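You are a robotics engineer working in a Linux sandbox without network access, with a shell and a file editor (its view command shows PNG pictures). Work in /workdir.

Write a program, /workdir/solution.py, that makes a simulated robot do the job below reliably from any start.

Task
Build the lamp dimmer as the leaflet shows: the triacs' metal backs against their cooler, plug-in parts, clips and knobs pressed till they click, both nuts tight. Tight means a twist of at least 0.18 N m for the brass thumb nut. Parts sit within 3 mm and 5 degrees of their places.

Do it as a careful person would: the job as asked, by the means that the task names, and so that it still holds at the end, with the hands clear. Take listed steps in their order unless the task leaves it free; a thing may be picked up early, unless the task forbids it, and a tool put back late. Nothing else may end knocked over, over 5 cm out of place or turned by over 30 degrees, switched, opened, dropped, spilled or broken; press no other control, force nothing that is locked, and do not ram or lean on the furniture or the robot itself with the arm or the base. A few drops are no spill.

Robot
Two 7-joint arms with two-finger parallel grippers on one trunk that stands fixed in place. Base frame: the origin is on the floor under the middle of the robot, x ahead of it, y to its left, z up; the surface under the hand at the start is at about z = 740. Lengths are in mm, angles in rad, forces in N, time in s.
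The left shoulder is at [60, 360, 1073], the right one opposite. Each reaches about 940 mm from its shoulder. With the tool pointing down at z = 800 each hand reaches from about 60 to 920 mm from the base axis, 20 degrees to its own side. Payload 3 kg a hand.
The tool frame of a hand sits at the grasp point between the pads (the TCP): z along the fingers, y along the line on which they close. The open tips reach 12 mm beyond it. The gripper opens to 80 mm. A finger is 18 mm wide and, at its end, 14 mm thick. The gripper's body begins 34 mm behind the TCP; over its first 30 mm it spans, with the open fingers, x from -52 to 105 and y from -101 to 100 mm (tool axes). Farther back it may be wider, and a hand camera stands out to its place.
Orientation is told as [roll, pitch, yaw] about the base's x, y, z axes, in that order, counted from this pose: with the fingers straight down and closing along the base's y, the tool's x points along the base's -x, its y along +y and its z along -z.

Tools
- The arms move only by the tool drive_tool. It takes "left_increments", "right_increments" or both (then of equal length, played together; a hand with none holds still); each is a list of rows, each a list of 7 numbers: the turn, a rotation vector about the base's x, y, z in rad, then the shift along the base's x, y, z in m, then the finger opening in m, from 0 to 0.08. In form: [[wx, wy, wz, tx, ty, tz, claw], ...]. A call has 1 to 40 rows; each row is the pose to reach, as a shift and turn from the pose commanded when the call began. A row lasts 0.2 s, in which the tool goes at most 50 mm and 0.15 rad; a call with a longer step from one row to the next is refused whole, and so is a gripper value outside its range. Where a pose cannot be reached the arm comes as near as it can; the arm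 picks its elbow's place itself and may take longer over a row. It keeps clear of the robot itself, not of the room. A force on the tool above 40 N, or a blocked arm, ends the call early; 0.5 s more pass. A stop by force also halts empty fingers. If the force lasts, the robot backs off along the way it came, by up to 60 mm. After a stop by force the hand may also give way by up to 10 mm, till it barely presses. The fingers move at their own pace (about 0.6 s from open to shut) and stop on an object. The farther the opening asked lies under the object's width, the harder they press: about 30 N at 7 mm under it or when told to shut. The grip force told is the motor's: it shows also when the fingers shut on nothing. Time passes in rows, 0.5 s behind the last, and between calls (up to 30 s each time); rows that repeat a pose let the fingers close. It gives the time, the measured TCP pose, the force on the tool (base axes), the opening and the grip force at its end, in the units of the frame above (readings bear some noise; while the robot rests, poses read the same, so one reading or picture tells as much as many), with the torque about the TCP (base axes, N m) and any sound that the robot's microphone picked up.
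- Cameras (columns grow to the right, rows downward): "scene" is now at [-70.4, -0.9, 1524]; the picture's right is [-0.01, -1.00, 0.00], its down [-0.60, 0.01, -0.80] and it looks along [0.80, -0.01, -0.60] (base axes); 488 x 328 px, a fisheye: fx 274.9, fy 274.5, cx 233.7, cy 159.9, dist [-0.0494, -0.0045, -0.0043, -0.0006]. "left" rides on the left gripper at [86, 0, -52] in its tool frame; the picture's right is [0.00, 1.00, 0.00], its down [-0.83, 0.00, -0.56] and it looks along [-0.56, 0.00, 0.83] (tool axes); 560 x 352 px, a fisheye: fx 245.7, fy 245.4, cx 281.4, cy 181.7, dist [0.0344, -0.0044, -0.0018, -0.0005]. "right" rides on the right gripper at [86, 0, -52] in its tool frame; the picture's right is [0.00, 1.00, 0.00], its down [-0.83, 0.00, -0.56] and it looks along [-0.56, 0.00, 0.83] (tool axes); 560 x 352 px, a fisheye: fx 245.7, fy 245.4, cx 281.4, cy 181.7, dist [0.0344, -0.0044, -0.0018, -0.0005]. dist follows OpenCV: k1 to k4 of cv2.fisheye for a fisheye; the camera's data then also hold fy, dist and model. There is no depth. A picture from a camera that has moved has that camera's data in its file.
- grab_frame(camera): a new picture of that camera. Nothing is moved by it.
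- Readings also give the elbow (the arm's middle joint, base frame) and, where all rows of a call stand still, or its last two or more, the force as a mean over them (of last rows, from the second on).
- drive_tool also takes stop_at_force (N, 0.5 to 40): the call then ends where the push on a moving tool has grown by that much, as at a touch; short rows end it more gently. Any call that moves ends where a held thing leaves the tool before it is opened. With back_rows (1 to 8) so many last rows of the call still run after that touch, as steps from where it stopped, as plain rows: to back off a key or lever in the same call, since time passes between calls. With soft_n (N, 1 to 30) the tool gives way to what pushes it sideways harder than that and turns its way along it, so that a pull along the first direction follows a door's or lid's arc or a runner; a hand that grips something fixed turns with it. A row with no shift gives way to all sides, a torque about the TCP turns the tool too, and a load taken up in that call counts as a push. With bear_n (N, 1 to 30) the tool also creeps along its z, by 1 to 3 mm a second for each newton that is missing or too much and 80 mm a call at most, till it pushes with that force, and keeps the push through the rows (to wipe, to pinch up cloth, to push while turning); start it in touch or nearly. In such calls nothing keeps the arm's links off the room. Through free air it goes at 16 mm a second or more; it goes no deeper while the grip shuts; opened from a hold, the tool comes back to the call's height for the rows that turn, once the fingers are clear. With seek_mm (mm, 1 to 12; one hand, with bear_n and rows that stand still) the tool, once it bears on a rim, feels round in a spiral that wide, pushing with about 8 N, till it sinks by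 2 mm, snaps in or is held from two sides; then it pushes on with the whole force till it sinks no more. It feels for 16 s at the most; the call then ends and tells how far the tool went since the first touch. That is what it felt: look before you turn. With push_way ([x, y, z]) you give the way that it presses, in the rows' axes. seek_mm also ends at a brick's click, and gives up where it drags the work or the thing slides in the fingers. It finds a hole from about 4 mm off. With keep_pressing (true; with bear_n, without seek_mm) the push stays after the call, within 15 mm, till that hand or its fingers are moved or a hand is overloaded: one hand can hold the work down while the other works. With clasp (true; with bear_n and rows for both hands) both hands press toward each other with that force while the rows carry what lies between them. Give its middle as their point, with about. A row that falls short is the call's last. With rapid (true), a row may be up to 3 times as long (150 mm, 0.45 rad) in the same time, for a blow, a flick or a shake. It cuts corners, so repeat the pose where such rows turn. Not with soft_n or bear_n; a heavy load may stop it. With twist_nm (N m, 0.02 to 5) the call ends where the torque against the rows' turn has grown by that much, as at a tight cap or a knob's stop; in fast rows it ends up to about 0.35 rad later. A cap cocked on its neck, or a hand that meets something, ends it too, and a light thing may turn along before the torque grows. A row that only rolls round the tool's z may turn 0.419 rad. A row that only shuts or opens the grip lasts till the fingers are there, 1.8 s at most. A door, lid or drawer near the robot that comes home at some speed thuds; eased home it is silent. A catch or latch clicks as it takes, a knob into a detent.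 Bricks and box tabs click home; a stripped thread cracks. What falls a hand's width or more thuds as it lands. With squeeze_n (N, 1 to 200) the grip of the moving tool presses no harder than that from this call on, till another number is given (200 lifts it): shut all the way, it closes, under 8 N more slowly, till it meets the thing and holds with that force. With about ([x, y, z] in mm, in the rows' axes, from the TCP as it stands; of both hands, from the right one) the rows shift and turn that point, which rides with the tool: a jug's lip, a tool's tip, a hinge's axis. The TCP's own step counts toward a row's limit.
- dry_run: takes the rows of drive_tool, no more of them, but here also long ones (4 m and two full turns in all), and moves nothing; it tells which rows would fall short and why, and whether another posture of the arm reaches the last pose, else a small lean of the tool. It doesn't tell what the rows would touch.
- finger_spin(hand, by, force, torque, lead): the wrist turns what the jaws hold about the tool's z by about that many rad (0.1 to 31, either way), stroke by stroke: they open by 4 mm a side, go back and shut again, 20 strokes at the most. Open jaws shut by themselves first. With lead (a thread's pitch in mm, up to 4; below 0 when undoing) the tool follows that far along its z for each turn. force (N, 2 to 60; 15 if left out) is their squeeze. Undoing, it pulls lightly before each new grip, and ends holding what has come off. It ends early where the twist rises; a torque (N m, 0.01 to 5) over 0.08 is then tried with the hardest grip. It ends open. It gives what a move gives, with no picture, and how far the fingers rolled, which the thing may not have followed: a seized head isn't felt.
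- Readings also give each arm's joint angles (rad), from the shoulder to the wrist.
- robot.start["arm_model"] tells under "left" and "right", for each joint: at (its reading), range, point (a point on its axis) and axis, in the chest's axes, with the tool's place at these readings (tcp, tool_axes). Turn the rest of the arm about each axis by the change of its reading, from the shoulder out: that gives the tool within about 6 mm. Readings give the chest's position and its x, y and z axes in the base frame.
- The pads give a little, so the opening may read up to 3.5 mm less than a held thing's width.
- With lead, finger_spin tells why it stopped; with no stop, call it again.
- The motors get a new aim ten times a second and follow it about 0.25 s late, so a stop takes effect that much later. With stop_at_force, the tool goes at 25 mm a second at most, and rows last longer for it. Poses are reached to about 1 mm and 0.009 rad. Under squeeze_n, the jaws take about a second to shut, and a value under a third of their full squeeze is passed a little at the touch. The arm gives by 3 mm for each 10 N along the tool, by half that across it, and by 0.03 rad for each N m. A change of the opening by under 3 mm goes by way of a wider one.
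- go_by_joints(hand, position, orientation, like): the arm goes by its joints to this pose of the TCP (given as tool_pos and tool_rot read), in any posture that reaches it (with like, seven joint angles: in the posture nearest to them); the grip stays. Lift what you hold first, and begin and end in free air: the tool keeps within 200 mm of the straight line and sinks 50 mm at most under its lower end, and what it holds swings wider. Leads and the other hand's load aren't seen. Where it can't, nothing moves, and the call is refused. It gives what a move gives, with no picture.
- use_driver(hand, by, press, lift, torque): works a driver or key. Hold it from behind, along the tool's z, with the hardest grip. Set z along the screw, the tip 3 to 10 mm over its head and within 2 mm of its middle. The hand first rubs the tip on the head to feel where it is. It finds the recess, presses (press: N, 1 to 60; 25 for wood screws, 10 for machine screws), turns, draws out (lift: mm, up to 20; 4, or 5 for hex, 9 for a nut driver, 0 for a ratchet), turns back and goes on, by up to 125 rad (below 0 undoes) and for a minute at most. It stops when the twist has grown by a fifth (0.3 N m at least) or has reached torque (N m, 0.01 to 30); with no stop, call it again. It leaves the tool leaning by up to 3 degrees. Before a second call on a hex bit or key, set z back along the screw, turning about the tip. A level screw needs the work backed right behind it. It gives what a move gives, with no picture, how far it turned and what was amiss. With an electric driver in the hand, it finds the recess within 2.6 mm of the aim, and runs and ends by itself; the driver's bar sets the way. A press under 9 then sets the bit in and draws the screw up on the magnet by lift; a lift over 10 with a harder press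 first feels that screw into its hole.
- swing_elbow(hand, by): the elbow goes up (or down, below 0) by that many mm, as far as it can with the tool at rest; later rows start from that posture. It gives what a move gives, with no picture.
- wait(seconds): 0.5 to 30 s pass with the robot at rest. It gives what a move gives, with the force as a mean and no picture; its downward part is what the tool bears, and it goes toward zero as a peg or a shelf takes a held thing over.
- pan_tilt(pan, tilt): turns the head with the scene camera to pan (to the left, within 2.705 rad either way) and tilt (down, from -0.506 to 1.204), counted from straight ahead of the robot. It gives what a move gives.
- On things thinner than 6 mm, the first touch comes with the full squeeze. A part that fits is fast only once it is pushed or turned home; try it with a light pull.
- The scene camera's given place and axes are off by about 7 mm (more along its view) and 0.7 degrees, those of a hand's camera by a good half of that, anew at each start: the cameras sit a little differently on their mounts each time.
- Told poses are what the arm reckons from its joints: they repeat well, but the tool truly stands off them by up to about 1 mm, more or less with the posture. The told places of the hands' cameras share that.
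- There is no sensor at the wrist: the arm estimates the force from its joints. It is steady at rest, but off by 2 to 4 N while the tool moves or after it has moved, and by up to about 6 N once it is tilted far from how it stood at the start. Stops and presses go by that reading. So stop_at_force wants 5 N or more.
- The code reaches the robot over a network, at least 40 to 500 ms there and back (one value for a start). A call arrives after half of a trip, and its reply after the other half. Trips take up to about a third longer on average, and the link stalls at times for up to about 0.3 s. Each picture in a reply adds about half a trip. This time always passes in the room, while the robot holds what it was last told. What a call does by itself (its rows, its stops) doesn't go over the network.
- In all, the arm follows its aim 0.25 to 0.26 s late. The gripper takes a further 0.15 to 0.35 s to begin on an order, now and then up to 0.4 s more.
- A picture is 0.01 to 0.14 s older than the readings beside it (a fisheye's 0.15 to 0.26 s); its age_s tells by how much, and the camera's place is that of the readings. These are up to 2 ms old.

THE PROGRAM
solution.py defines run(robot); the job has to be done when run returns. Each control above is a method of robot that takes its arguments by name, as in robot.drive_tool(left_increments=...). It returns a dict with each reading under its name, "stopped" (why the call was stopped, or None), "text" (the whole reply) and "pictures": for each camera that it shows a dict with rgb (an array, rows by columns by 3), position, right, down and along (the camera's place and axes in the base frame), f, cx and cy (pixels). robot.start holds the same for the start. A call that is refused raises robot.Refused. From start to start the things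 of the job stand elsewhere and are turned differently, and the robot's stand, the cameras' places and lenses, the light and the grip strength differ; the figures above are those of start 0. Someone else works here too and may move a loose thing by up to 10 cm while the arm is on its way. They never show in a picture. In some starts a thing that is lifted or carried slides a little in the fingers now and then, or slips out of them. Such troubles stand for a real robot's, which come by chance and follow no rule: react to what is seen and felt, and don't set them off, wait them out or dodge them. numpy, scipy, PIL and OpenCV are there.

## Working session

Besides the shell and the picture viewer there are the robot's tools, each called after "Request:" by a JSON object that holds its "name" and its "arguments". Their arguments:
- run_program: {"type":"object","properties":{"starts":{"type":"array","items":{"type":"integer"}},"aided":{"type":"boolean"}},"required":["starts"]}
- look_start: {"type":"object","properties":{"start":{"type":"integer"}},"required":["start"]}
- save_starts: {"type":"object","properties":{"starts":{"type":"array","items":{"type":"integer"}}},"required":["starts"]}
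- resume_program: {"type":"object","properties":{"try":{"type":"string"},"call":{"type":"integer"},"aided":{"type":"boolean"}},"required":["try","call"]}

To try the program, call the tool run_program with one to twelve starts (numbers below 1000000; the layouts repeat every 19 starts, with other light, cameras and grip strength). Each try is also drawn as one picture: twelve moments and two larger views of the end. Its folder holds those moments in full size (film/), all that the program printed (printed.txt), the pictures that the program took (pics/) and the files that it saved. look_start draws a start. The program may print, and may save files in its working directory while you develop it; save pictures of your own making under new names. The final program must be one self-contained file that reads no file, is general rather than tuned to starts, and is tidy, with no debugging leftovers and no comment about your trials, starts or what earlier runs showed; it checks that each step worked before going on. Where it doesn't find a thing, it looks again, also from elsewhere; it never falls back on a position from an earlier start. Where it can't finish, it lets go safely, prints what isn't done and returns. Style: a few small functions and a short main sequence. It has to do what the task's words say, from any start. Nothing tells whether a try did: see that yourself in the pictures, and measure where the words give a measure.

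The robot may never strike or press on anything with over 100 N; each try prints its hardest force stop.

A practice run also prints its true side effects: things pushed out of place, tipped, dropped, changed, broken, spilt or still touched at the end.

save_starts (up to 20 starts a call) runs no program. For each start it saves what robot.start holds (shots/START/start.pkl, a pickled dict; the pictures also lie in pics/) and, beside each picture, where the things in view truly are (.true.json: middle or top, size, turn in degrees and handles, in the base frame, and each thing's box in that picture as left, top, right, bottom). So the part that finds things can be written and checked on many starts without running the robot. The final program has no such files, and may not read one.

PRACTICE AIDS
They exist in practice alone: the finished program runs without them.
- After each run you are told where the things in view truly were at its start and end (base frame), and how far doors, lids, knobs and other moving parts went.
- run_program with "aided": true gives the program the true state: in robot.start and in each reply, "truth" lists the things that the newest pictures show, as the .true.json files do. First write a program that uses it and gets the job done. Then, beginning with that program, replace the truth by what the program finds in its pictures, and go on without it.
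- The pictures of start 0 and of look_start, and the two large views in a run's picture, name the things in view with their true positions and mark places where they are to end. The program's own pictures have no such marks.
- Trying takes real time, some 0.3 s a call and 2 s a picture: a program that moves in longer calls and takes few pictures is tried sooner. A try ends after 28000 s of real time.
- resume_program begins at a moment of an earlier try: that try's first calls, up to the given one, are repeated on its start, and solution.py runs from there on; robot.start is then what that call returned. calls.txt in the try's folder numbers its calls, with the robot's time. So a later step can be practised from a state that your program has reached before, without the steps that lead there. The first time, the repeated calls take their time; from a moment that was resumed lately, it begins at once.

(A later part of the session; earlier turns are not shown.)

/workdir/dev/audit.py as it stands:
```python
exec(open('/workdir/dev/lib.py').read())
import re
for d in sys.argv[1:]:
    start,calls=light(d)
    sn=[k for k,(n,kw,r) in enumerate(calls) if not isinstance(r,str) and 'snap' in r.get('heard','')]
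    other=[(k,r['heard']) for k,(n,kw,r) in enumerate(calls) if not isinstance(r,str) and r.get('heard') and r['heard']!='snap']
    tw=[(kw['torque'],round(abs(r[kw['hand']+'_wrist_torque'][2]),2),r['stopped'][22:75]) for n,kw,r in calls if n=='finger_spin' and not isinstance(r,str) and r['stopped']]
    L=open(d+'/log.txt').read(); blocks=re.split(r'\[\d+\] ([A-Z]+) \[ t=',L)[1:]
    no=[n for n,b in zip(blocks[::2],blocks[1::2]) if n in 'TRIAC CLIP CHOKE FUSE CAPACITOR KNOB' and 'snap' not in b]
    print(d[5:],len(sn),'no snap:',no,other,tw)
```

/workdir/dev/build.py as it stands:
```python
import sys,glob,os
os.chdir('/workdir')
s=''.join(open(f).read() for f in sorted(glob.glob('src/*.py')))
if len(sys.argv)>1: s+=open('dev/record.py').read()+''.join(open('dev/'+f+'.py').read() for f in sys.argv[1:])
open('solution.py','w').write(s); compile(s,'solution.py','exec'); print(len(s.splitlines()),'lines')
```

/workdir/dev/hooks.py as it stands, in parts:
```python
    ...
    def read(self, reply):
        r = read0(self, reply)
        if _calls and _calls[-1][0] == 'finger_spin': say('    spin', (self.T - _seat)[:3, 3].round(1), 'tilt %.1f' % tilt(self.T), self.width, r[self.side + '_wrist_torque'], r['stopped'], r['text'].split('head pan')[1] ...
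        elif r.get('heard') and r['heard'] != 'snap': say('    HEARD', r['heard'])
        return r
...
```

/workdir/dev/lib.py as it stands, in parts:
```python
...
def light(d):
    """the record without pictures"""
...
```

View /tmp/a.png

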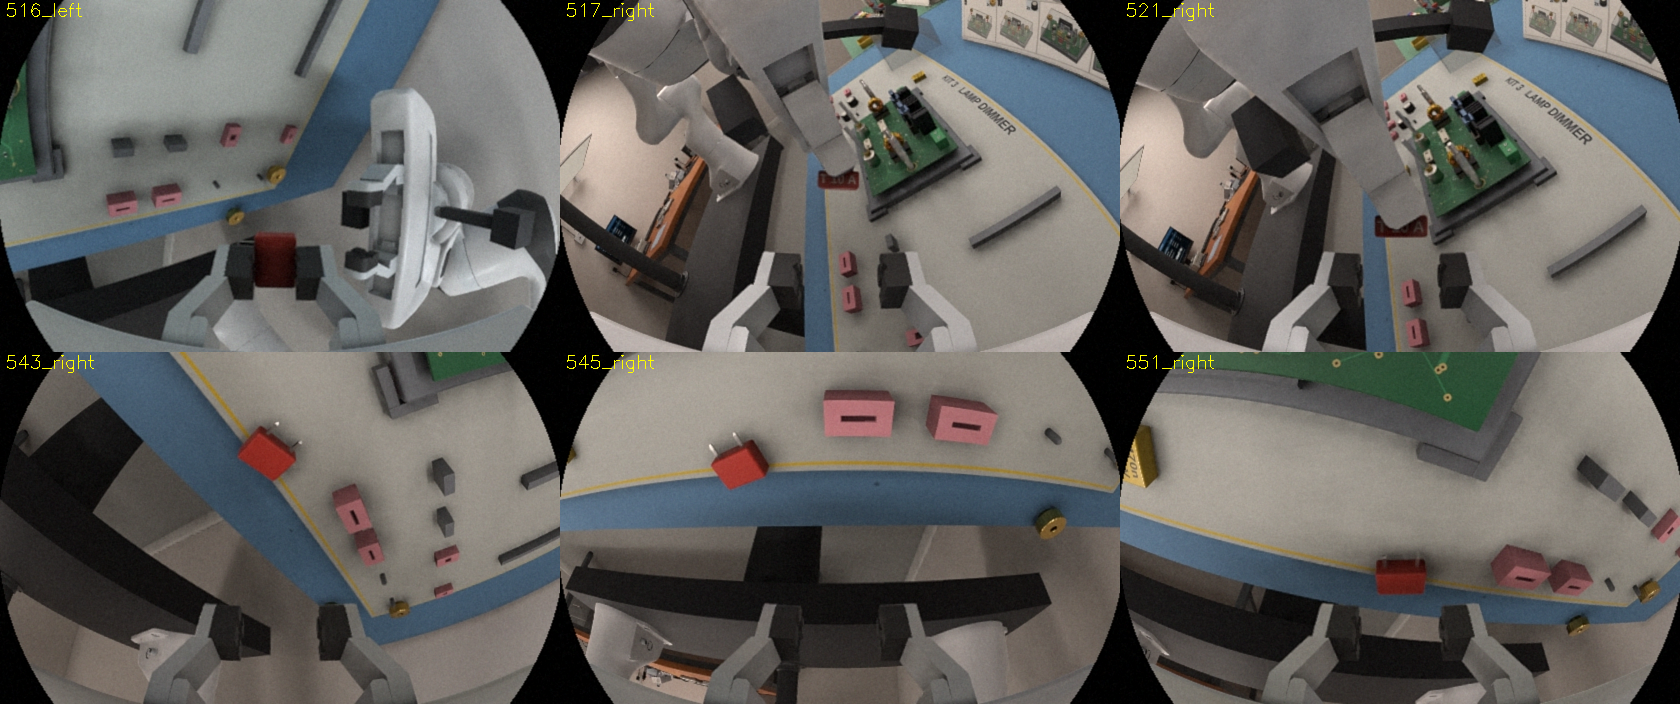

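View /workdir/runs/026_start106/film.png

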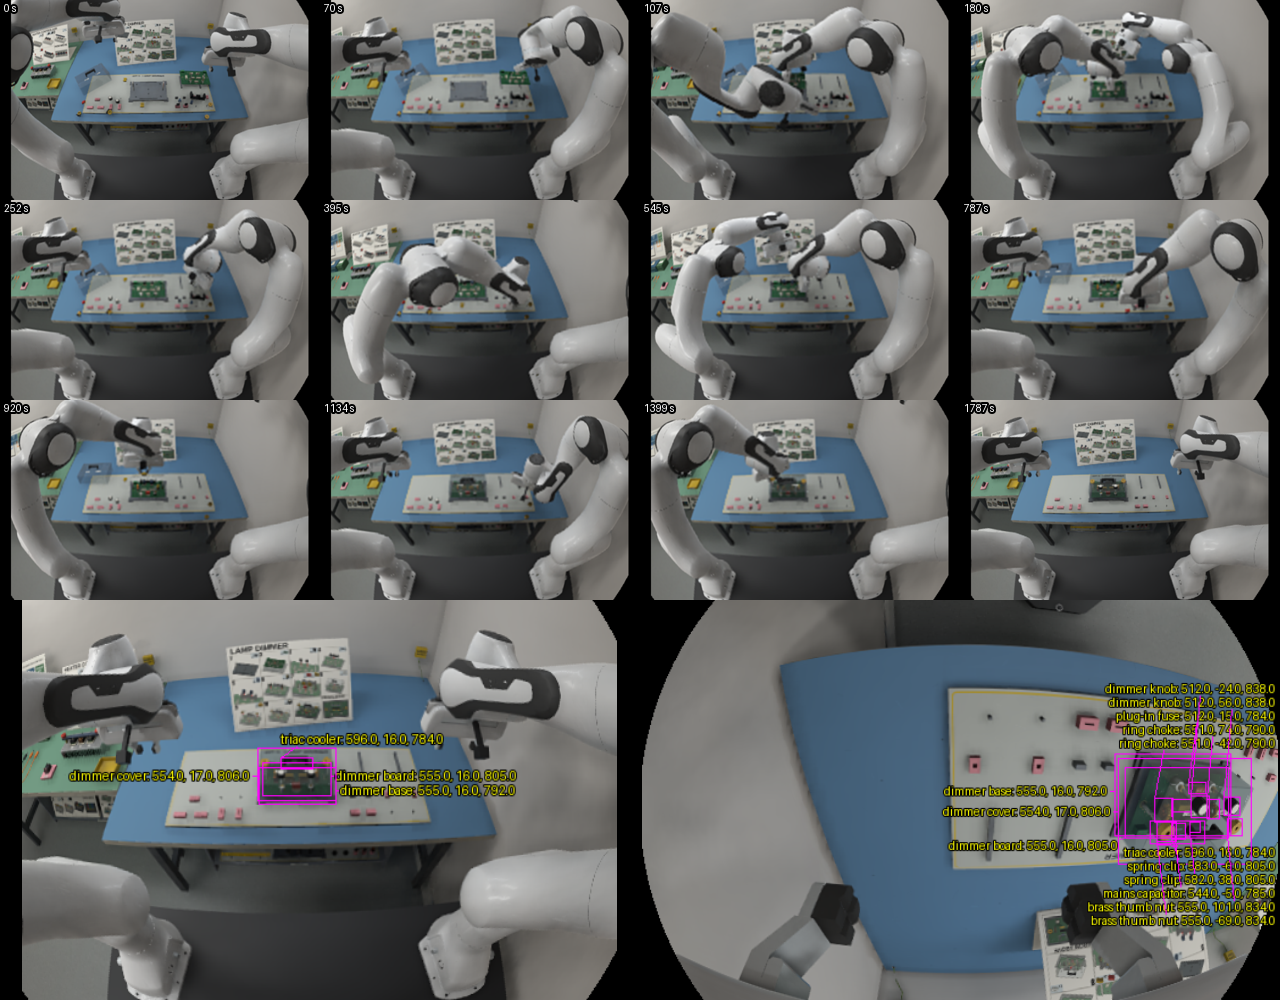

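```bash
cd /workdir && export OMP_NUM_THREADS=1 OPENBLAS_NUM_THREADS=1 && sed -n 60,200p dev/lib.py; cat dev/hooks.py; cat > /tmp/fs.py <<'E'
exec(open('/workdir/dev/lib.py').read())
for d in sorted(glob.glob('runs/02[0-5]_start*')):
    try: start,calls=light(d)
    except Exception as e: print(d,e); continue
    for k,(n,kw,r) in enumerate(calls):
        if not isinstance(r,str) and r.get('stopped') and ('passed its limit' in r['stopped'] or 'blocked' in r['stopped']):
            s='left' if 'left hand' in r['stopped'] else 'right'
            print(d,k,n,r['stopped'][:90],r[s+'_tool_pos'],r[s+'_elbow'],r[s+'_ft_force'])
E
python3 /tmp/fs.py
```

```text
def tilt_yaw(T): return np.degrees(np.arccos(np.clip(T[2,2],-1,1))),np.degrees(np.arctan2(T[1,0],T[0,0]))

def stream(f):
    f=open(f,'rb')
    while True:
        try: yield pickle.load(f)
        except (EOFError,pickle.UnpicklingError): return
def unmeta(m):
    k,T=m
    return Part(KINDS[k],T) if isinstance(k,str) else Thing([KIT,TABLE,WALL,LEAFLET,LINK,*HOLDERS][k],T) if isinstance(k,int) else Thing(hand(round(k*2)/2),T)
def cases(d,want=lambda c:True):
    rec=open(d+'/record.bin','rb')
    for c in stream(d+'/cases.bin'):
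        c['kind']=c['part'] and c['part'][0]
        if not want(c): continue
        V=[]
        for m in c['views']:
            rec.seek(m['at']); v=View(pickle.load(rec)[2]['pictures'][m['side']],m['T'],[unmeta(h) for h in m['hands']],m['white']); v.tool=m['tool']; v.side=m['side']; V.append(v)
        c['views']=V; c['things']=[unmeta(t) for t in c['things']]; c['part']=c['part'] and unmeta(c['part']); c['kit']=c['things'][0].T
        yield c
def terr(p,truth):
    c=[t for t in truth or [] if NAMES.get(t['name'])==p.kind.name]
    if not c: return np.full(3,np.nan),np.nan
    t=min(c,key=lambda t:norm(p.middle-t['centre'])); return np.array(t['centre'])-p.middle,tilt_yaw(p.T)[0]-t['tilt']
class FakeRobot:
    class Refused(Exception): pass
    def __init__(s,start): s.start=start
def light(d):
    """the record without pictures"""
    f=d+'/light.pkl'
    if not os.path.exists(f):
        L=stream(d+'/record.bin'); start=next(L); out=[]
        for name,kw,r in L:
            if not isinstance(r,str): r.pop('pictures',None)
            out.append((name,kw,r))
        pickle.dump((start,out),open(f,'wb'))
    return pickle.load(open(f,'rb'))
def load_state(start,f):
    S=pickle.load(open(f,'rb')); cell=Cell(FakeRobot(start)); cell.set_kit(S['kit']); cell.leaflet=[Thing(LEAFLET,S['leaflet'])]
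    for name,T,b in S['parts']:
        p=Part(KINDS[name],T); (cell.built if b else cell.loose).append(p)
    for a,(m,w,q,T,aim,width,op) in zip(cell.arms,S['arms']): a.mount,a.white,a.q,a.T,a.aim,a.width,a.opening=m,w,q,T,aim,width,op
    cell.call=S['call']; return cell


_log = open('log.txt', 'w')
def say(*a):
    print('[%d]' % len(_calls), *a, file=_log, flush=True)
def _truth(part):
    names = dict(board='dimmer board', cover='dimmer cover', cooler='triac cooler', triac='power triac', clip='spring clip', choke='ring choke', fuse='plug-in fuse', capacitor='mains capacitor', nut='brass thumb nut', knob='dimmer knob')
    r = _calls[-1][2] if _calls and not isinstance(_calls[-1][2], str) else {}
    c = [t for t in r.get('truth') or [] if t['name'] == names[part.kind.name]]
    if not c: return ''
    t = min(c, key=lambda t: norm(part.middle - t['centre']))
    return ' true %s tilt %d/%d' % ((np.array(t['centre']) - part.middle).round(1).tolist(), t['tilt'], round(np.degrees(np.arccos(np.clip(part.T[2, 2], -1, 1)))))
def _hook():
    import sys, os, pickle
    g = globals(); count = [0]
    def overlay(view, things, others, size=240):
        p = things[0]; c = view.project(p.middle); r = float(min(170, p.shape.radius * 1.7 * 245 / norm(view.eye - p.middle)))
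        k = size / 2 / r; M = np.array([[k, 0, size / 2 - k * c[0]], [0, k, size / 2 - k * c[1]]])
        im = (255 * np.clip(cv2.warpAffine(view.rgb, M, (size, size), flags=cv2.INTER_CUBIC) * .7, 0, 1) ** .7).astype(np.uint8)
        for t, col in zip(things, [(255, 0, 255), (0, 255, 255), (255, 255, 0)]):
            for q in outline(view, t, [o for o in list(things) + list(others) if o is not t] + view.hands, 300)[1]:
                cv2.circle(im, tuple(np.round((M @ np.r_[q, 1]) * 16).astype(int)), 7, col, -1, cv2.LINE_AA, 4)
        return im
    def snap(name, part, views, things):
        from PIL import Image
        os.makedirs('ov', exist_ok=True); count[0] += 1
        extra = [t for t in things if t.shape is BOARD and norm(t.middle - part.middle) < 130]
        ims = [overlay(v, [part] + extra, things) for v in views[-3:]]
        txt = '%d %s %s %.1f/%.2f' % (count[0], name, part.kind.name[:5], part.colour_fit, part.edge_fit)
        cv2.putText(ims[0], txt, (3, 14), 0, .45, (255, 255, 0))
        Image.fromarray(np.hstack(ims)).save('ov/%03d_%s_%s.png' % (count[0], name, part.kind.name)); return txt
    cases = open('cases.bin', 'wb')
    shapes = {id(s): k for k, s in enumerate([KIT, TABLE, WALL, LEAFLET, LINK, *HOLDERS])}
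    def meta(t):
        return (t.kind.name if isinstance(t, Part) else shapes[id(t.shape)] if id(t.shape) in shapes else float(np.ptp([s.corners[:, 1].mean() for s in t.shape.solids[:8:4]]) - 9.2), t.T.copy())
    def case(what, caller, part, views, things, args, result):
        pickle.dump(dict(n=count[0], what=what, caller=caller, part=part and meta(part), things=[meta(t) for t in things], args=args, result=result,
                         truth=_calls[-1][2].get('truth'), views=[dict(at=v.at, T=v.T, white=v.arm.white, side=v.arm.side, tool=v.tool, hands=[meta(t) for t in v.hands]) for v in views]), cases); cases.flush()
    look0 = Arm.look
    def look(self, hands):
        v = look0(self, hands); v.at = _calls[-1][1]; return v
    Arm.look = look
    def wrap(name):
        def deco(f):
            old = g[name]
            g[name] = lambda *a, **k: f(old, sys._getframe(1).f_code.co_name, *a, **k)
        return deco
    @wrap('track')
    def _(old, caller, part, views, things, *a, **k):
        r = old(part, views, things, *a, **k)
        say('   %s moved %.1f mm %.1f deg%s' % (snap(caller, r, views, things), norm(r.middle - part.middle), apart(r.T, part.T)[1], _truth(r)))
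        case('track', caller, part, views, things, a, r.T); return r
    @wrap('discover')
    def _(old, caller, guess, views, things, prior):
        r = old(guess, views, things, prior)
        if caller != 'spot': say('   %s %s%s' % (snap('study', r[0], views, things), [round(p.score) for p in r], _truth(r[0]))); case('study', caller, guess, views, things, (), r[0].T)
        return r
    @wrap('plan')
    def _(old, caller, cell, part, places):
        o = old(cell, part, places)
        if not o: say('  NO PLAN'); return o
        a, b = o
        say('  plan %.1f+%.1f %s w%d/%d tilt %.0f %s' % (a.cost, b.cost, a.arm.side, a.width, a.opening, tilt(a.tool), a.G[:3, 3].round()) + (' -> %s w%d' % (b.arm.side, b.width) if b.arm is not a.arm else '') + ' place tilt %.0f %s' % (tilt(b.tool), b.G[:3, 3].round()))
        return o
    @wrap('survey')
    def _(old, caller, cell, *a):
        old(cell, *a); case('survey', caller, None, a[0], cell.fixed + cell.leaflet + cell.built, (), [meta(p) for p in cell.loose]); say('SURVEY', ' '.join('%s(%d,%d)' % (p.kind.name[:4], *apply(inv(cell.kit), p.middle[None])[0, :2]) for p in cell.loose))
    @wrap('build_in')
    def _(old, caller, cell, kind):
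        say(kind.name.upper(), '[', 't=%d' % next((c[2]['time'] for c in _calls[::-1] if not isinstance(c[2], str) and 'time' in c[2]), 0), ']')
        pickle.dump(dict(call=len(_calls), kit=cell.kit, leaflet=cell.leaflet[0].T, parts=[(p.kind.name, p.T, p in cell.built) for p in cell.built + cell.loose],
                         arms=[(a.mount, a.white, a.q, a.T, a.aim, a.width, a.opening) for a in cell.arms]), open('state_%02d.pkl' % len(cell.built), 'wb'))
        old(cell, kind)
    @wrap('seat_part')
    def _(old, caller, cell, part, views, seat):
        g['_seat'] = seat; old(cell, part, views, seat)
    @wrap('remedies')
    def _(old, caller, cell, part, views):
        r = old(cell, part, views)
        say('  remedies', ' '.join('%.1f:%s' % (c[0], c[2].kind.name if c[1] is set_aside else (inv(cell.kit)[:3, :3] @ c[5][:3, 3])[:2].round().astype(int).tolist()) for c in sorted(r, key=lambda c: c[0])[:6])); return r
    @wrap('shove')
    def _(old, caller, cell, part, arm, tool, step):
        m = part.middle; old(cell, part, arm, tool, step)
        say('  shove', arm.side, (inv(cell.kit)[:3, :3] @ step[:3, 3]).round(), 'h %.1f tilt %d went %.0f' % ((tool @ shift(z=12.1))[2, 3] - cell.kit[2, 3], tilt(tool), norm(part.middle - m)))
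    @wrap('push')
    def _(old, caller, arm, depth, force):
        z = arm.T[2, 3]; r = old(arm, depth, force)
        say('    push %d N went %.1f of %.1f' % (force, z - arm.T[2, 3], depth), 'off %s' % (arm.held.T - _seat)[:3, 3].round(1) if arm.held else '', 'F', arm.force.round(), 'w', arm.width, 'stop' if arm.reply['stopped'] else '', arm.reply.get('heard', '')); return r
    @wrap('height_in_seat')
    def _(old, caller, part, seat):
        r = old(part, seat)
        if caller in ('put_in', 'insert'): say('  misfit', (part.T - seat)[:3, 3].round(1), apart(part.T @ part.kind.same, seat)[1].min().round(1), r)
        return r
    @wrap('insert')
    def _(old, caller, cell, arm, eyes, seat):
        if len(eyes) < 2: say('  NO WATCHER')
        return old(cell, arm, eyes, seat)
    swing0 = Arm.swing
    def swing(self, q, T=None, splits=3):
        n = len(_calls)
        try: return swing0(self, q, T, splits)
        finally:
            if splits == 3 and len(_calls) > n + 1: say('    refused', self.side, ' '.join('x' if c[1] is None else c[0][0] for c in _calls[n:]), 'dq %.2f' % np.abs(self.q - q).max())
    Arm.swing = swing
    @wrap('grasp')
    def _(old, caller, cell, part, grip, *a):
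        try: old(cell, part, grip, *a)
        finally: say('  grasp w %.1f of %d F %s g %.0f' % (grip.arm.width, grip.width, grip.arm.force.round(), grip.arm.squeeze))
    for name in 'square_up shake_off put_down press_home tighten clear_hands hand_over'.split():
        @wrap(name)
        def _(old, caller, *a, name=name):
            say('  --', name); return old(*a)
    move0 = Arm.move
    def move(self, *a, **k):
        r = move0(self, *a, **k)
        if 'bear_n' in k: say('    bear', k, 'off %s' % (self.held.T - _seat)[:3, 3].round(1) if self.held else '', self.force.round(), r['text'].split('head pan')[1].splitlines()[1:])
        return r
    Arm.move = move
    read0 = Arm.read
    def read(self, reply):
        r = read0(self, reply)
        if _calls and _calls[-1][0] == 'finger_spin': say('    spin', (self.T - _seat)[:3, 3].round(1), 'tilt %.1f' % tilt(self.T), self.width, r[self.side + '_wrist_torque'], r['stopped'], r['text'].split('head pan')[1].splitlines()[1:])
        elif r.get('heard') and r['heard'] != 'snap': say('    HEARD', r['heard'])
        return r
    Arm.read = read
    def init(self, *a):
        Exception.__init__(self, *a); say('TROUBLE', *a)
    Trouble.__init__ = init
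_hook()
run = recorded(run)
runs/023_start41 552 go_by_joints stopped (right hand): the arm was blocked; the commanded pose is now the measured one [342.0, -63.6, 1104.9] [-40.1, -431.0, 1375.9] [2.6, 0.8, -0.1]
runs/023_start41 614 drive_tool stopped in row 6 (left hand): the force on the tool passed its limit at 40 N (the readings [546.3, 85.6, 810.2] [251.9, 259.1, 1317.0] [1.4, 0.4, 5.3]
runs/023_start41 636 drive_tool stopped in row 6 (left hand): the force on the tool passed its limit at 40 N (the readings [584.2, 86.5, 830.4] [258.8, 260.1, 1312.0] [-2.1, 0.2, 4.9]
runs/023_start41 646 drive_tool stopped in row 7 (left hand): the force on the tool passed its limit at 40 N (the readings [553.4, 121.9, 820.6] [246.9, 277.0, 1327.0] [-3.1, 2.8, 5.1]
runs/023_start41 666 drive_tool stopped in row 7 (left hand): the force on the tool passed its limit at 40 N (the readings [553.4, 5.4, 820.5] [255.0, 228.1, 1299.2] [-1.1, 3.1, 6.0]
runs/023_start41 735 drive_tool stopped in row 4 (right hand): the arm was blocked (forearm on something outside); the com [530.5, -230.2, 852.9] [341.1, -407.9, 1232.0] [2.9, 2.1, 1.9]
runs/024_start75 804 drive_tool stopped in row 6 (left hand): the force on the tool passed its limit at 40 N (the readings [551.4, 122.3, 820.9] [246.1, 275.0, 1328.3] [-1.8, 0.2, 4.2]
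```

Request:
{"name": "save_starts", "arguments": {"starts": [106]}}

```text
shots/106: start.pkl, pics/000_scene.true.json, pics/000_right.true.json, pics/000_left.true.json
```

```bash
cd /workdir && python3 dev/build.py hooks
```

```text
2192 lines
```

Request:
{"name": "run_program", "arguments": {"starts": [106], "aided": true}}

```text
start 106: the program ran to its end; ended at 1709 s after 879 calls; force stops 0; side effects: none; picture: runs/028_start106/film.png
truly, at the start (base frame, mm): dimmer board middle [660.0, -283.0, 795.0], turned -91.0 degrees; triac cooler middle [506.0, -270.0, 767.0], turned -94.0 degrees; dimmer cover middle [647.0, 374.0, 792.0], turned -54.0 degrees; power triac middle [440.0, -145.0, 766.0], turned -90.0 degrees; power triac middle [440.0, -190.0, 766.0], turned -90.0 degrees; spring clip middle [476.0, -161.0, 761.0], turned 14.0 degrees; spring clip middle [463.0, -227.0, 761.0], turned -113.0 degrees; ring choke middle [408.0, 231.0, 755.0], turned 65.0 degrees; ring choke middle [397.0, 415.0, 747.0], turned 168.0 degrees; mains capacitor middle [651.0, 165.0, 753.0], turned -7.0 degrees; mains capacitor middle [454.0, 53.0, 753.0], turned -3.0 degrees; plug-in fuse middle [477.0, 403.0, 750.0], turned 94.0 degrees; brass thumb nut middle [369.0, -301.0, 747.0], turned -173.0 degrees; brass thumb nut middle [445.0, -337.0, 755.0], turned -169.0 degrees; dimmer knob middle [481.0, 190.0, 756.0], turned -50.0 degrees; dimmer knob middle [503.0, 235.0, 756.0], turned -90.0 degrees
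truly, at the end (base frame, mm): dimmer board middle [554.0, 16.0, 805.0], turned -90.0 degrees; triac cooler middle [596.0, 16.0, 784.0], turned -90.0 degrees; dimmer cover middle [554.0, 17.0, 806.0], turned -90.0 degrees; power triac middle [580.0, -6.0, 789.0], turned -90.0 degrees; power triac middle [580.0, 38.0, 789.0], turned -90.0 degrees; spring clip middle [582.0, -6.0, 805.0], turned -91.0 degrees; spring clip middle [582.0, 38.0, 805.0], turned -91.0 degrees; ring choke middle [550.0, -42.0, 790.0], turned -90.0 degrees; ring choke middle [551.0, 74.0, 790.0], turned 90.0 degrees; mains capacitor middle [543.0, -5.0, 785.0], turned 90.0 degrees; plug-in fuse middle [511.0, 16.0, 784.0], turned 90.0 degrees; brass thumb nut middle [554.0, 101.0, 834.0], turned 141.0 degrees; brass thumb nut middle [554.0, -69.0, 834.0], turned -109.0 degrees; dimmer knob middle [511.0, 56.0, 838.0], turned -35.0 degrees; dimmer knob middle [511.0, -24.0, 838.0], turned -101.0 degrees; dimmer base middle [554.0, 16.0, 792.0], turned -90.0 degrees
Starting again with the choke: the choke had no room to be taken
Starting again with the fuse: the fuse had no room to be taken
Starting again with the capacitor: the capacitor had no room to be taken
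cpu 188 s, 392 MB
```

```bash
cd /workdir && cp /tmp/final_026.py solution.py && export OMP_NUM_THREADS=1 OPENBLAS_NUM_THREADS=1 && python3 dev/audit.py runs/028_start106; awk '/FUSE \[/,/CAPACITOR \[/' runs/028_start106/log.txt | cut -c1-170 | head -70; cat src/g_grips.py
```

```text
028_start106 12 no snap: [] [(270, 'pop'), (285, 'pop')] [(0.32, 0.07, ' rose to the torque asked for'), (0.32, 0.08, ' rose to the torque asked for')]
[430] FUSE [ t=673 ]
[438]    69 study fuse 2.5/0.59 [1328, 1057] true [0.3, 0.5, 0.6] tilt 90/92
[438]   NO PLAN
[438]   remedies 6.9:cover 7.3:[-43, -25] 7.6:[-79, -14] 7.6:[-32, -38] 7.7:[-69, -40] 7.8:[-79, 14]
[444]   shove left [-79.  14.  -0.] h 2.0 tilt 0 went 79
[444] TROUBLE the fuse had no room to be taken
[444]   -- clear_hands
[451]    70 study fuse 2.7/0.58 [1382, 1124] true [-0.7, 0.8, 0.2] tilt 90/92
[451]   plan 3.9+2.8 left w24/33 tilt 18 [-0. 10.  1.] -> right w10 place tilt 0 [-0.  0. 26.]
[454]    71 grasp fuse 3.1/0.71 moved 0.5 mm 0.2 deg true [-0.6, 0.4, 0.5] tilt 90/91
[456]    72 grasp fuse 3.1/0.66 moved 0.7 mm 2.0 deg true [-0.8, 0.9, -0.3] tilt 90/93
[461]   grasp w 23.2 of 24 F [ 0. -3.  2.] g 26
[462]   -- hand_over
[468]    73 in_hand fuse 2.5/0.75 moved 1.5 mm 2.3 deg true [-0.5, 0.0, -0.9] tilt 62/62
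[470]    74 grasp fuse 2.6/0.68 moved 0.3 mm 2.6 deg true [-0.4, 0.3, -0.9] tilt 62/62
[472]    75 grasp fuse 2.3/0.70 moved 0.3 mm 0.3 deg true [0.0, 0.3, -1.1] tilt 62/62
[477]   grasp w 9.0 of 10 F [ 5. -0.  1.] g 25
[484]    76 in_hand fuse 1.9/0.45 moved 0.8 mm 2.3 deg true [-0.6, -0.0, -0.1] tilt 1/2
[489]    77 in_hand fuse 1.3/0.61 moved 0.5 mm 0.6 deg true [0.2, 0.1, -0.3] tilt 1/0
[494]    78 in_hand fuse 0.8/0.61 moved 0.4 mm 0.3 deg true [-0.1, -0.2, -0.8] tilt 1/0
[498]     push 7 N went 11.9 of 14.8 off [0.5 0.8 0.9] F [ 2. -1.  1.] w 9.0 stop snap
[499]     push 15 N went 0.1 of 4.9 off [0.7 0.9 0.8] F [-1. -4. 11.] w 9.0  
[503]    79 put_in fuse 1.2/0.56 moved 1.7 mm 1.6 deg true [0.7, 0.5, 0.5] tilt 0/1
[503]   misfit [ 0.1 -0.3 -0.2] 1.4 -0.20606102835984075
[503] CAPACITOR [ t=794 ]


# ---------------------------------------------------------------- choosing grips

def across(axis, middle, size, turned=np.eye(4), cost=0.):
    """A block of a part that the fingers can take across one of its axes."""
    T = {'x': turn('z', -90), 'y': np.eye(4), 'z': turn('x', 90)}[axis]
    return shift(*middle) @ turned @ T, np.abs(T[:3, :3].T @ size), cost


HOLDS = dict(
    board=[across('y', (0, -11, 4.6), (60, 10.3, 9))]
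    + [hold for s in BOTH for hold in (across('x', (58 * s, -4, 4.6), (12.3, 27, 9)),
                                       across('y', (22 * s, 26, 7), (21, 9.2, 14)))],
    cover=[across('y', (0, 5, 88), (66, 12, 10)), across('x', (0, 5, 81), (67, 12, 24), cost=2)],
    cooler=[across('y', (0, 0, 23), (20, 24, 16)), across('x', (0, 2, 23), (19.5, 20, 16), cost=.5),
            across('z', (0, -10.5, 25), (90, 3, 20))]
    + [hold for s in BOTH for hold in (
        across('x', (42 * s, 1.5, 7), (8, 21, 14)), across('y', (40 * s, 0, 23), (12, 24, 16)),
        across('y', (42 * s, 1.5, 7), (8, 21, 14)), across('x', (39.6 * s, 2, 23), (12.8, 20, 16)))],
    triac=[across(axis, (0, 0, 10.5), (16, 5, 21)) for axis in 'xy'],
    clip=[across(axis, (0, 0, 20.3), (14, 5.3, 10)) for axis in 'xy']
    + [across(axis, (0, 0, 7), (14, 13.6, 14), cost=3) for axis in 'xy'],
    choke=[across('x', (0, 0, 16), (11, 21, 21)), across('y', (0, 0, 1.6), (15, 28, 3)),
           across('z', (0, 0, 14.2), (11, 9, 28.6), cost=5)]
    + [across('y', (0, 0, 16), (10, 25, 7), turn('x', a)) for a in range(-45, 46, 15)],
    fuse=[across(axis, (0, 0, 9), (24, 10, 18)) for axis in 'xyz'],
    capacitor=[across(axis, (0, 0, 9.5), (26, 10, 19)) for axis in 'xyz'],
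    nut=[across('y', (0, 0, 10), (7, 26, 10))],
    knob=[across('y', (0, 0, 8.5), (7, 23, 17))])


@functools.lru_cache(maxsize=None)
def grips(kind):
    """The ways to hold a kind of part: the tool's poses in its frame, the widths, and how poor each hold is."""
    rows = []
    for H, (a, width, b), extra in HOLDS[kind.name]:
        face = np.stack(np.meshgrid(np.arange(.5 - a / 2, a / 2), 0, np.arange(.5 - b / 2, b / 2)), -1).reshape(-1, 3)
        flips = (0, 180) if kind.folds == 1 or H[2, 1] > .9 else (0,)
        for angle in range(0, 360, 10):
            T = H @ turn('y', angle)
            (x, _, z), weight = apply(turn('y', -angle), face).T, apply(inv(T), kind.mark[None])[0]
            for aside in np.arange(-int(x.max() / 4), int(x.max() / 4) + 1) * 4.:
                under = np.abs(x - aside) < 8.3
                for depth in (3.4, 5, 7, 9, 12, 16):
                    tips = z[under].min() + depth
                    touch = np.c_[x, z][under & (z < tips - 1) & (z > tips - 17)]
                    if len(touch) > 20 and tips < z.max() + 9:
                        lever = norm(np.r_[touch.mean(0), 0] - weight[[0, 2, 1]]) / np.sqrt(kind.shape.radius)
                        cost = extra + 4 / norm(touch.std(0)) + 40 / len(touch) + .3 * lever
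                        cost += abs(aside - touch[:, 0].mean()) / 12
                        tool = T @ shift(aside, 0, tips - 12.1)
                        rows += [(tool @ turn('z', flip), round(width), cost) for flip in flips]
    G, width, cost = (np.array(column) for column in zip(*rows))
    paths = G[:, None] @ [shift(z=-back) for back in (-.8, 10)]
    free = clearance(paths, width + 3, [Thing(kind.shape, np.eye(4))]) > .6
    return G[free], width[free], cost[free]


def clearance(paths, openings, things, limit=5.):
    """The least gap between the things and the hand along each path of tool poses."""
    gap = np.full(len(paths), float(limit))
    for opening, step in itertools.product(np.unique(openings), range(paths.shape[1])):
        rows = np.flatnonzero((openings == opening) & (gap > -1))
        if len(rows):
            gap[rows] = np.minimum(gap[rows], gaps(hand(int(opening)), paths[rows, step], things, limit))
    return gap


def tilt(tools):
    return np.degrees(np.arccos(np.clip(-tools[..., 2, 2], -1, 1)))


class Grip:
    """An arm, the pose of its tool in the part's frame, the part's width there, and where the tool is to go."""

    def __init__(self, arm, G, width, cost=0., tool=None, number=None, opening=None):
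        self.arm, self.G, self.width, self.cost, self.tool, self.number = arm, G, width, cost, tool, number
        self.opening = opening or width + 8

    def changed(self, **values):
        return Grip(**{**vars(self), **values})

    @property
    def seat(self):
        return self.tool @ inv(self.G)


def options(cell, part, T, lifts, most_tilt, favoured=(), least_gap=1.):
    """The grips with which the arms can come to a part at a pose, and lift it from there; best first."""
    G, width, cost = grips(part.kind)
    number, things = np.tile(np.arange(len(G)), part.kind.folds), cell.things(part)
    G, width = (part.kind.same[:, None] @ G).reshape(-1, 4, 4), width[number]
    tools = T @ G
    cost = cost[number] + (tilt(tools) / 40) ** 2 + .3 * RANDOM.random(len(G))
    cost[tilt(tools) > most_tilt] = np.inf
    cost[apply(tools, hand(20).corners)[..., 2].min(1) < cell.kit[2, 3] - 7.5] = np.inf
    for failed in cell.failed_grips:
        cost += 3 * ((apart(tools, failed)[0] < 10) & (np.abs(tools[:, :3, 1] @ failed[:3, 1]) > .95))
    rows = np.argsort(cost - 3 * np.isin(number, favoured))[:min(np.isfinite(cost).sum(), 1400)]
    paths = np.concatenate([tools[rows, None] @ [shift(z=-back) for back in (0, 12, 30, 60)],
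                            [shift(z=up) for up in lifts] @ tools[rows, None]], 1)
    gap = clearance(paths, width[rows] + 4, things, 6)
    rows, paths, gap = (values[gap > least_gap] for values in (rows, paths, gap))
    roomy = clearance(paths, width[rows] + 9, things, 2) >= np.minimum(gap, 2)
    cost[rows] += np.where(gap > 1, 4 / np.maximum(gap, 1), 8 - 4 * gap) - .6 * roomy
    found = []
    for arm in cell.arms if len(rows) else []:
        q, strain = arm.solve(tools[rows])
        strain += arm.solve(shift(z=max(lifts)) @ tools[rows], q)[1] + arm.solve(tools[rows] @ shift(z=-60), q)[1]
        strain[gaps(LINK, arm.links(q), things, 12).reshape(len(q), -1).min(1) < 12] = np.inf
        found += [Grip(arm, G[k], width[k], cost[k] + more / 6, tools[k], number[k], width[k] + 4 + 5 * wide)
                  for k, more, wide in zip(rows, strain, roomy) if np.isfinite(more)]
    return sorted(found, key=lambda grip: grip.cost)


def pick_options(cell, part, favoured=(), least_gap=1.):
    return options(cell, part, part.T, (30, 70), 55, favoured, least_gap)


def seat_options(cell, part, seat):
    """All grips from which an arm can seat the part, each with the tool's best pose at the seat."""
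    found = options(cell, part, seat, (10, 22, part.kind.entry + 35), 2 if part.shape is NUT else 45)
    best = {(grip.arm, grip.number): grip for grip in found[::-1]}
    return [grip.changed(G=same @ grip.G) for grip in best.values() for same in part.kind.same]


def between_hands(pairs):
    """For pairs of grips: the least gap when either hand opens and backs off while the other holds the part."""
    gap, backs = np.full(len(pairs), 6.), [shift(z=-back) for back in (0, 18, 45)]
    for order in pairs, [pair[::-1] for pair in pairs]:
        paths = np.array([inv(holding.G) @ leaving.G for holding, leaving in order])[:, None] @ backs
        held, opened = np.array([(holding.width, leaving.width + 8) for holding, leaving in order]).T
        for width in np.unique(held):
            rows = np.flatnonzero((held == width) & (gap > 0))
            holder = Thing(hand(int(width)), np.eye(4))
            gap[rows] = np.minimum(gap[rows], clearance(paths[rows], opened[rows], [holder], 6))
    return gap


def pairings(firsts, seconds, worst=np.inf):
    """The pairs of grips in which one hand can take the part from the other, with their costs; best first."""
    if not firsts or not seconds:
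        return []
    a, b = (np.array([[*grip.G[:3, 2], grip.cost, grip.arm.sign] for grip in each]) for each in (firsts, seconds))
    facing = a[:, :3] @ b[:, :3].T
    cost = a[:, 3, None] + b[:, 3] + 2 + 3 * np.clip(facing + .5, 0, 1)
    cost[(facing > -.1) | (a[:, 4, None] == b[:, 4])] = np.inf
    rows, found = np.flatnonzero(cost + 1 < worst), []
    rows = rows[np.argsort(cost.ravel()[rows] + 1.2 * np.log(RANDOM.random(len(rows))))][:12000]
    for chunk in np.split(rows, range(1000, len(rows), 1000)) if len(rows) else []:
        pairs = [(firsts[row // len(seconds)], seconds[row % len(seconds)]) for row in chunk]
        found += [(total + 8 / gap - 1, *pair)
                  for total, gap, pair in zip(cost.ravel()[chunk], between_hands(pairs), pairs) if gap > 1.5]
        if len(found) > 150:
            break
    return sorted((pairing for pairing in found if pairing[0] < worst), key=lambda pairing: pairing[0])


def meeting(cell, part, first, second):
    """The part's pose at which both arms can hold it, with their joint angles, or None.

    It lies low over the mat, and if possible beside the base, from where nothing falls off the table."""
    left, right = (grip.G[:3, 2] for grip in sorted((first, second), key=lambda grip: -grip.arm.sign))
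    y = unit(right - left)
    x = unit(np.cross(y, -(left + right) + [.001, .002, .003]))
    level = inv(pose(part.shape.middle, np.c_[x, y, np.cross(x, y)]))
    turns = np.array([turn('z', yaw) @ turn('x', roll) @ turn('y', pitch) @ level
                      for yaw in (-35, 0, 35) for roll in (-20, 0, 20) for pitch in range(0, 360, 30)])
    places = np.array([(x, y, z) for x, y in ((-190, -30), (190, -30), (0, -115)) for z in (140., 210.)])
    poses = np.vstack([pose(place) @ turns for place in apply(cell.kit, places)])
    cost = places[:, 2] / 70 - places[:, 1] / 30 + norm(apply(cell.kit, places) - part.middle) / 500
    cost, angles = np.repeat(cost, len(turns)), []
    for grip in first, second:
        q, strain = grip.arm.solve(poses @ grip.G)
        backed_off, more = grip.arm.solve(poses @ grip.G @ shift(z=-70), q)
        cost += strain + more + tilt(poses @ grip.G) / 45
        angles.append(np.stack([q, backed_off], 1))
    for k in np.argsort(cost)[:min(np.isfinite(cost).sum(), 120)]:
        (a, b), (qa, qb) = (first.arm, second.arm), (q[k] for q in angles)
        things = cell.things(part)
        if min(a.room(qa, things + [Thing(LINK, T) for T in b.links(qb[:1])], load=False).min(),
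               b.room(qb, things + [Thing(LINK, T) for T in a.links(qa[:1])], load=False).min()) >= 20:
            return poses[k], qa[0], qb[0]


def plan(cell, part, places):
    """The firm grip that takes a part and the grip that seats it, which may be the other hand's; or None."""
    best = {(place.arm, place.number): place for place in places}
    picks = [pick for pick in pick_options(cell, part, [place.number for place in places])
             if grips(part.kind)[2][pick.number] < 7]
    direct = [(pick.cost + best[pick.arm, pick.number].cost, pick, best[pick.arm, pick.number])
              for pick in picks if (pick.arm, pick.number) in best]
    cost, pick, place = min(direct, key=lambda choice: choice[0], default=(np.inf, None, None))
    for _, first, second in pairings(picks[:600], [] if part.kind.large else places, cost - 2)[:60:4]:
        if meeting(cell, part, first, second):
            return first, second
    return pick and (pick, place.changed(G=pick.G))


# ---------------------------------------------------------------- choosing free places

@functools.lru_cache(maxsize=None)
def hand_room(radius):
    """The space that a hand needs to take a part of some size."""
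    return Shape([drum(0, 0, 2 * radius, 3, 45, 'hand', faint=True),
                  drum(0, 0, min(5 * radius, 210), 45, 150, 'hand', faint=True)], 50)


def lowest(part, T):
    return apply(T, part.shape.corners)[..., 2].min(-1)


def freedom(cell, part, poses):
    """A mark for how much room a hand would have round the part at each pose."""
    feet = np.array([shift(*(T @ shift(*part.shape.middle))[:2, 3], lowest(part, T)) for T in poses])
    rings = sum(gaps(hand_room(round(part.shape.radius) + more), feet, cell.things(part), 1) > 0
                for more in (0, 5, 10, 16, 22))
    return rings + gaps(part.shape, poses, [other for other in cell.loose if other is not part], 60) / 30


def free_place(cell, arm, shunned=()):
    """The tool's pose at which the held part hangs just over a free place, far from some shunned things."""
    part, things, large = arm.held, cell.obstacles(arm), arm.held.kind.large
    lie = upright(part.T) if large else part.T if tilt(arm.T) < 35 else DOWN @ arm.grip
    lie = pose(axes=lie[:3, :3]) @ shift(*-part.shape.middle)
    xs = range(-450, 451, 25) if part.shape is COVER else range(-340, 341, 20)
    ys = range(-110, 141, 25) if part.shape is COVER else range(-132, 116, 19)
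    spots = apply(cell.kit, np.array([(x, y, 0.) for x in xs for y in ys] * 2))
    poses = np.array([shift(*spot) @ turn('z', RANDOM.uniform(-1, 1) * (50 if large else 100)) @ lie for spot in spots])
    poses[:, 2, 3] += cell.kit[2, 3] - lowest(part, poses)
    reach = np.max([norm(spots - each.pivots[0]) for each in ([arm] if large else cell.arms)], 0)
    cost = norm(spots - part.middle) / 400 + reach / 140 - freedom(cell, part, poses)
    cost -= gaps(part.shape, poses, shunned, 170) / 20
    cost += 8 * (gaps(part.shape, shift(z=2) @ poses, things, 1) < 0)
    for each in [] if large else cell.arms:
        cost += 6 * np.isinf(each.solve(np.array([shift(*spot) @ shift(z=110) @ DOWN for spot in spots]))[1])
    cost[apply(inv(cell.kit) @ poses, part.shape.corners)[..., 1].min(1) < -195] = np.inf
    poses = shift(z=18 if large else 8) @ poses
    q, strain = arm.solve(poses @ inv(arm.grip))
    cost = np.where(arm.room(q, things, 3) >= 2, cost + strain / 2, np.inf)
    if np.isinf(cost.min()):
        raise Trouble(f'no place to put the {part.kind.name} down')
    return poses[cost.argmin()] @ inv(arm.grip)


def fingertips(point):
    """Poses of the tool, turned and leaning in all ways, in which the shut fingertips are at a point."""
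    return np.array([shift(*point) @ turn('z', yaw) @ turn('y', lean) @ DOWN @ shift(z=-12.1)
                     for yaw in range(0, 360, 15) for lean in (0, -12, 12, -25, 25)])


def touches(cell, part, tools, step=np.eye(4)):
    """The arms and those of the poses to which the shut fingers can come down and then make a step; best first."""
    ways = [np.eye(4) + (step - np.eye(4)) * share for share in np.linspace(0, 1, int(norm(step[:3, 3]) / 10) + 2)]
    ways += [shift(z=up) @ way for up in (15, 50) for way in (ways[0], step)]
    gap, found = clearance(np.array(ways) @ tools[:, None], np.zeros(len(tools)), cell.things(part)), []
    tools, gap = tools[gap > 1], gap[gap > 1]
    for arm in cell.arms if len(tools) else []:
        q, strain = arm.solve(tools)
        strain += arm.solve(step @ tools, q)[1] + arm.solve(shift(z=50) @ tools, q)[1]
        cost = strain / 6 + tilt(tools) / 12 + 3 / gap
        found += [(cost[k], arm, tools[k]) for k in np.flatnonzero(np.isfinite(cost))]
    return [touch[1:] for touch in sorted(found, key=lambda touch: touch[0])]


def top_of(part):
    """The point of a part's upper side that lies over its coloured body."""
    above = part.mark + [0, 0, 100]
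    return above - [0, 0, min(cast([part], above, np.array([[0., 0, -1]]))[0][0], 100)]


def beside(part, way, height):
    """Poses of the tool in which the shut fingertips stand close behind a part, to push it along a way."""
    points = apply(part.T, part.shape.wire) - part.mark
    points = points[(np.abs(np.cross(points, way)[:, 2]) < 16) & (points[:, 2] + part.mark[2] > height - 2)]
    tools = fingertips([*(part.mark + way * (points @ way).min(initial=0))[:2], height])
    tools[:, :3, 3] -= way * (np.abs(way @ tools[:, :3, :2]) @ [9, 14] + 3.5)[:, None]
    return tools[gaps(hand(0), tools, [part]) > 2]


def ways_out(cell, part):
    """Arms, poses of their tools and steps with which the fingertips can push a part; to roomy places first."""
    steps = np.array([turn('z', way) @ shift(far) @ turn('z', -way)
                      for way in range(0, 360, 20) for far in (8, 15, 30, 50, 80)])
    paths = np.eye(4) + (steps[:, None] - np.eye(4)) * np.linspace(0, 1, 9)[:, None, None]
    poses = (shift(z=3) @ paths @ part.T).reshape(-1, 4, 4)
    gap = gaps(part.shape, poses, cell.things(part), 1).reshape(len(steps), -1)
    scrape = np.clip(np.minimum(gap[:, 0], 0) - gap.min(1), 0, None)
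    gain = freedom(cell, part, steps @ part.T) - scrape + 2 * RANDOM.random(len(steps))
    x, y, _ = apply(inv(cell.kit) @ steps, part.middle[None])[:, 0].T
    good = (y > min(y.mean() - 5, -175)) & (np.abs(x) < 480) & (scrape < 4)
    heights = np.arange(lowest(part, part.T) + 2, apply(part.T, part.shape.corners)[:, 2].max() - 2, 2.5)
    for step in steps[good][np.argsort(-gain[good])]:
        found = (touch for height in heights
                 for touch in touches(cell, part, beside(part, unit(step[:3, 3]), height), step))
        yield from ((*touch, step) for touch in itertools.islice(found, 1))


def pick_cost(cell, part, T, *gone):
    """What the best grip would cost if the part lay at a pose and some neighbours were gone."""
    imagined = copy.copy(cell)
    imagined.loose = [other for other in cell.loose if other not in (part, *gone)]
    return min((grip.cost for grip in pick_options(imagined, Part(part.kind, T))), default=20)
```

```bash
cd /workdir && cat dev/sim.py; grep -n -A12 -E "^(WALL|TABLE|LINK|LEAFLET) " src/b_shapes.py; grep -n -A25 "^def hand" src/b_shapes.py
```

```text
exec(open('/workdir/dev/lib.py').read())
class Sim(FakeRobot):
    """ideal kinematic robot: no contacts"""
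    def attach(s,cell): s.cell=cell; s.log=[]; s.w={a.side:a.width for a in cell.arms}; s.q={a.side:a.q for a in cell.arms}; s.T={a.side:a.T for a in cell.arms}
    def reply(s):
        r=dict(stopped=None,text='')
        for side in s.q:
            r[side+'_joint angles']=s.q[side]; r[side+'_width']=s.w[side]; r[side+'_tool_pos']=s.T[side][:3,3]
            r[side+'_tool_rot']=Rotation.from_matrix((s.T[side]@DOWN)[:3,:3]).as_euler('xyz'); r[side+'_ft_force']=np.zeros(3); r[side+'_grip_force']=0
        return r
    def go_by_joints(s,hand,position,orientation,like):
        s.log.append(('go',hand,np.round(position).tolist())); s.q[hand]=np.array(like); s.T[hand]=pose(position,Rotation.from_euler('xyz',orientation).as_matrix())@DOWN; return s.reply()
    def drive_tool(s,**k):
        for a in s.cell.arms:
            if a.side+'_increments' in k:
                row=np.array(k[a.side+'_increments'][-1]); T=s.T[a.side]
                s.T[a.side]=pose(T[:3,3]+1000*row[3:6],Rotation.from_rotvec(row[:3]).as_matrix()@T[:3,:3]); s.w[a.side]=row[6]*1000
                s.q[a.side]=a.solve(s.T[a.side][None],s.q[a.side])[0][0]; s.log.append(('drive',a.side,s.T[a.side][:3,3].round().tolist()))
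        return s.reply()
def simcell(run,state,call=None):
    start,calls=light(run); cell=load_state(start,f'{run}/state_{state:02d}.pkl'); cell.robot=Sim(start); cell.mishaps=(Trouble,ValueError,Sim.Refused); cell.ground=Ground(cell.kit)
    for a in cell.arms:
        a.robot=cell.robot
        if call is not None: a.read(calls[call][2]); a.aim=a.T; a.opening=a.width
    cell.robot.attach(cell); return cell
55:TABLE = Shape([box(0, 180, 1200, 760, -60, -8, 'table', faint=True)], 500)
56:WALL = Shape([box(792, 0, 400, 3000, -200, 1200, 'unknown', faint=True)], 500)
57:LEAFLET = Shape([Solid([(x, y, z) for x in (-210, 210) for y, z in ((0, 0), (101.6, 279), (200, 0))], 'unknown')], 8)
58-
59-# The parts' frames lie as the kit's does once they are built in; z is 0 where they rest.
60-BOARD = Shape(
61-    [box(0, 0, 189.8, 119.8, -1.6, 0, 'green'), box(0, -43, 24.2, 10.3, 0, 9.1, 'white')]
62-    + [solid for s in BOTH for solid in (
63-        box(21 * s, -11, 31.8, 10.3, 0, 9.1, 'white'), box(58 * s, -4, 12.3, 27.2, 0, 9.1, 'white'),
64-        box(22 * s, 26, 21.2, 9.2, 0, 14, 'white'), box(76 * s, 46, 21.6, 13.6, 0, 14.5, 'green'),
65-        drum(40 * s, -43, 17.8, 0, 17.5, 'metal'), drum(40 * s, -43, 6, 17.5, 73, 'metal'),
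66-        drum(84.8 * s, 0, 13.8, 0, .1, 'brass'), drum(42 * s, 43.6, 8.5, 0, .1, 'brass'))], 3)
67-# Points over the face of the thin plate keep the fingers from being planned through it.
68-BOARD.wire = np.vstack([BOARD.wire, [(x, y, -.8) for x in range(-88, 89, 8) for y in range(-56, 57, 8)]])
69-TRIAC = Shape([box(0, 0, 15.6, 4.6, 0, 20.9, 'slate'), box(0, 2.3, 13.3, .2, .3, 20.6, 'metal')]
--
105:LINK = Shape([Solid(directions(24) * 68, 'hand', faint=True)], 40)
106-
107-
108-@functools.lru_cache(maxsize=None)
109-def hand(width):
110-    """The whole hand at an opening."""
111-    return Shape([solid.moved(turn('z', side) @ shift(y=width / 2)) for side in (0, 180) for solid in FINGER] + PALM, 1)
109:def hand(width):
110-    """The whole hand at an opening."""
111-    return Shape([solid.moved(turn('z', side) @ shift(y=width / 2)) for side in (0, 180) for solid in FINGER] + PALM, 1)
```

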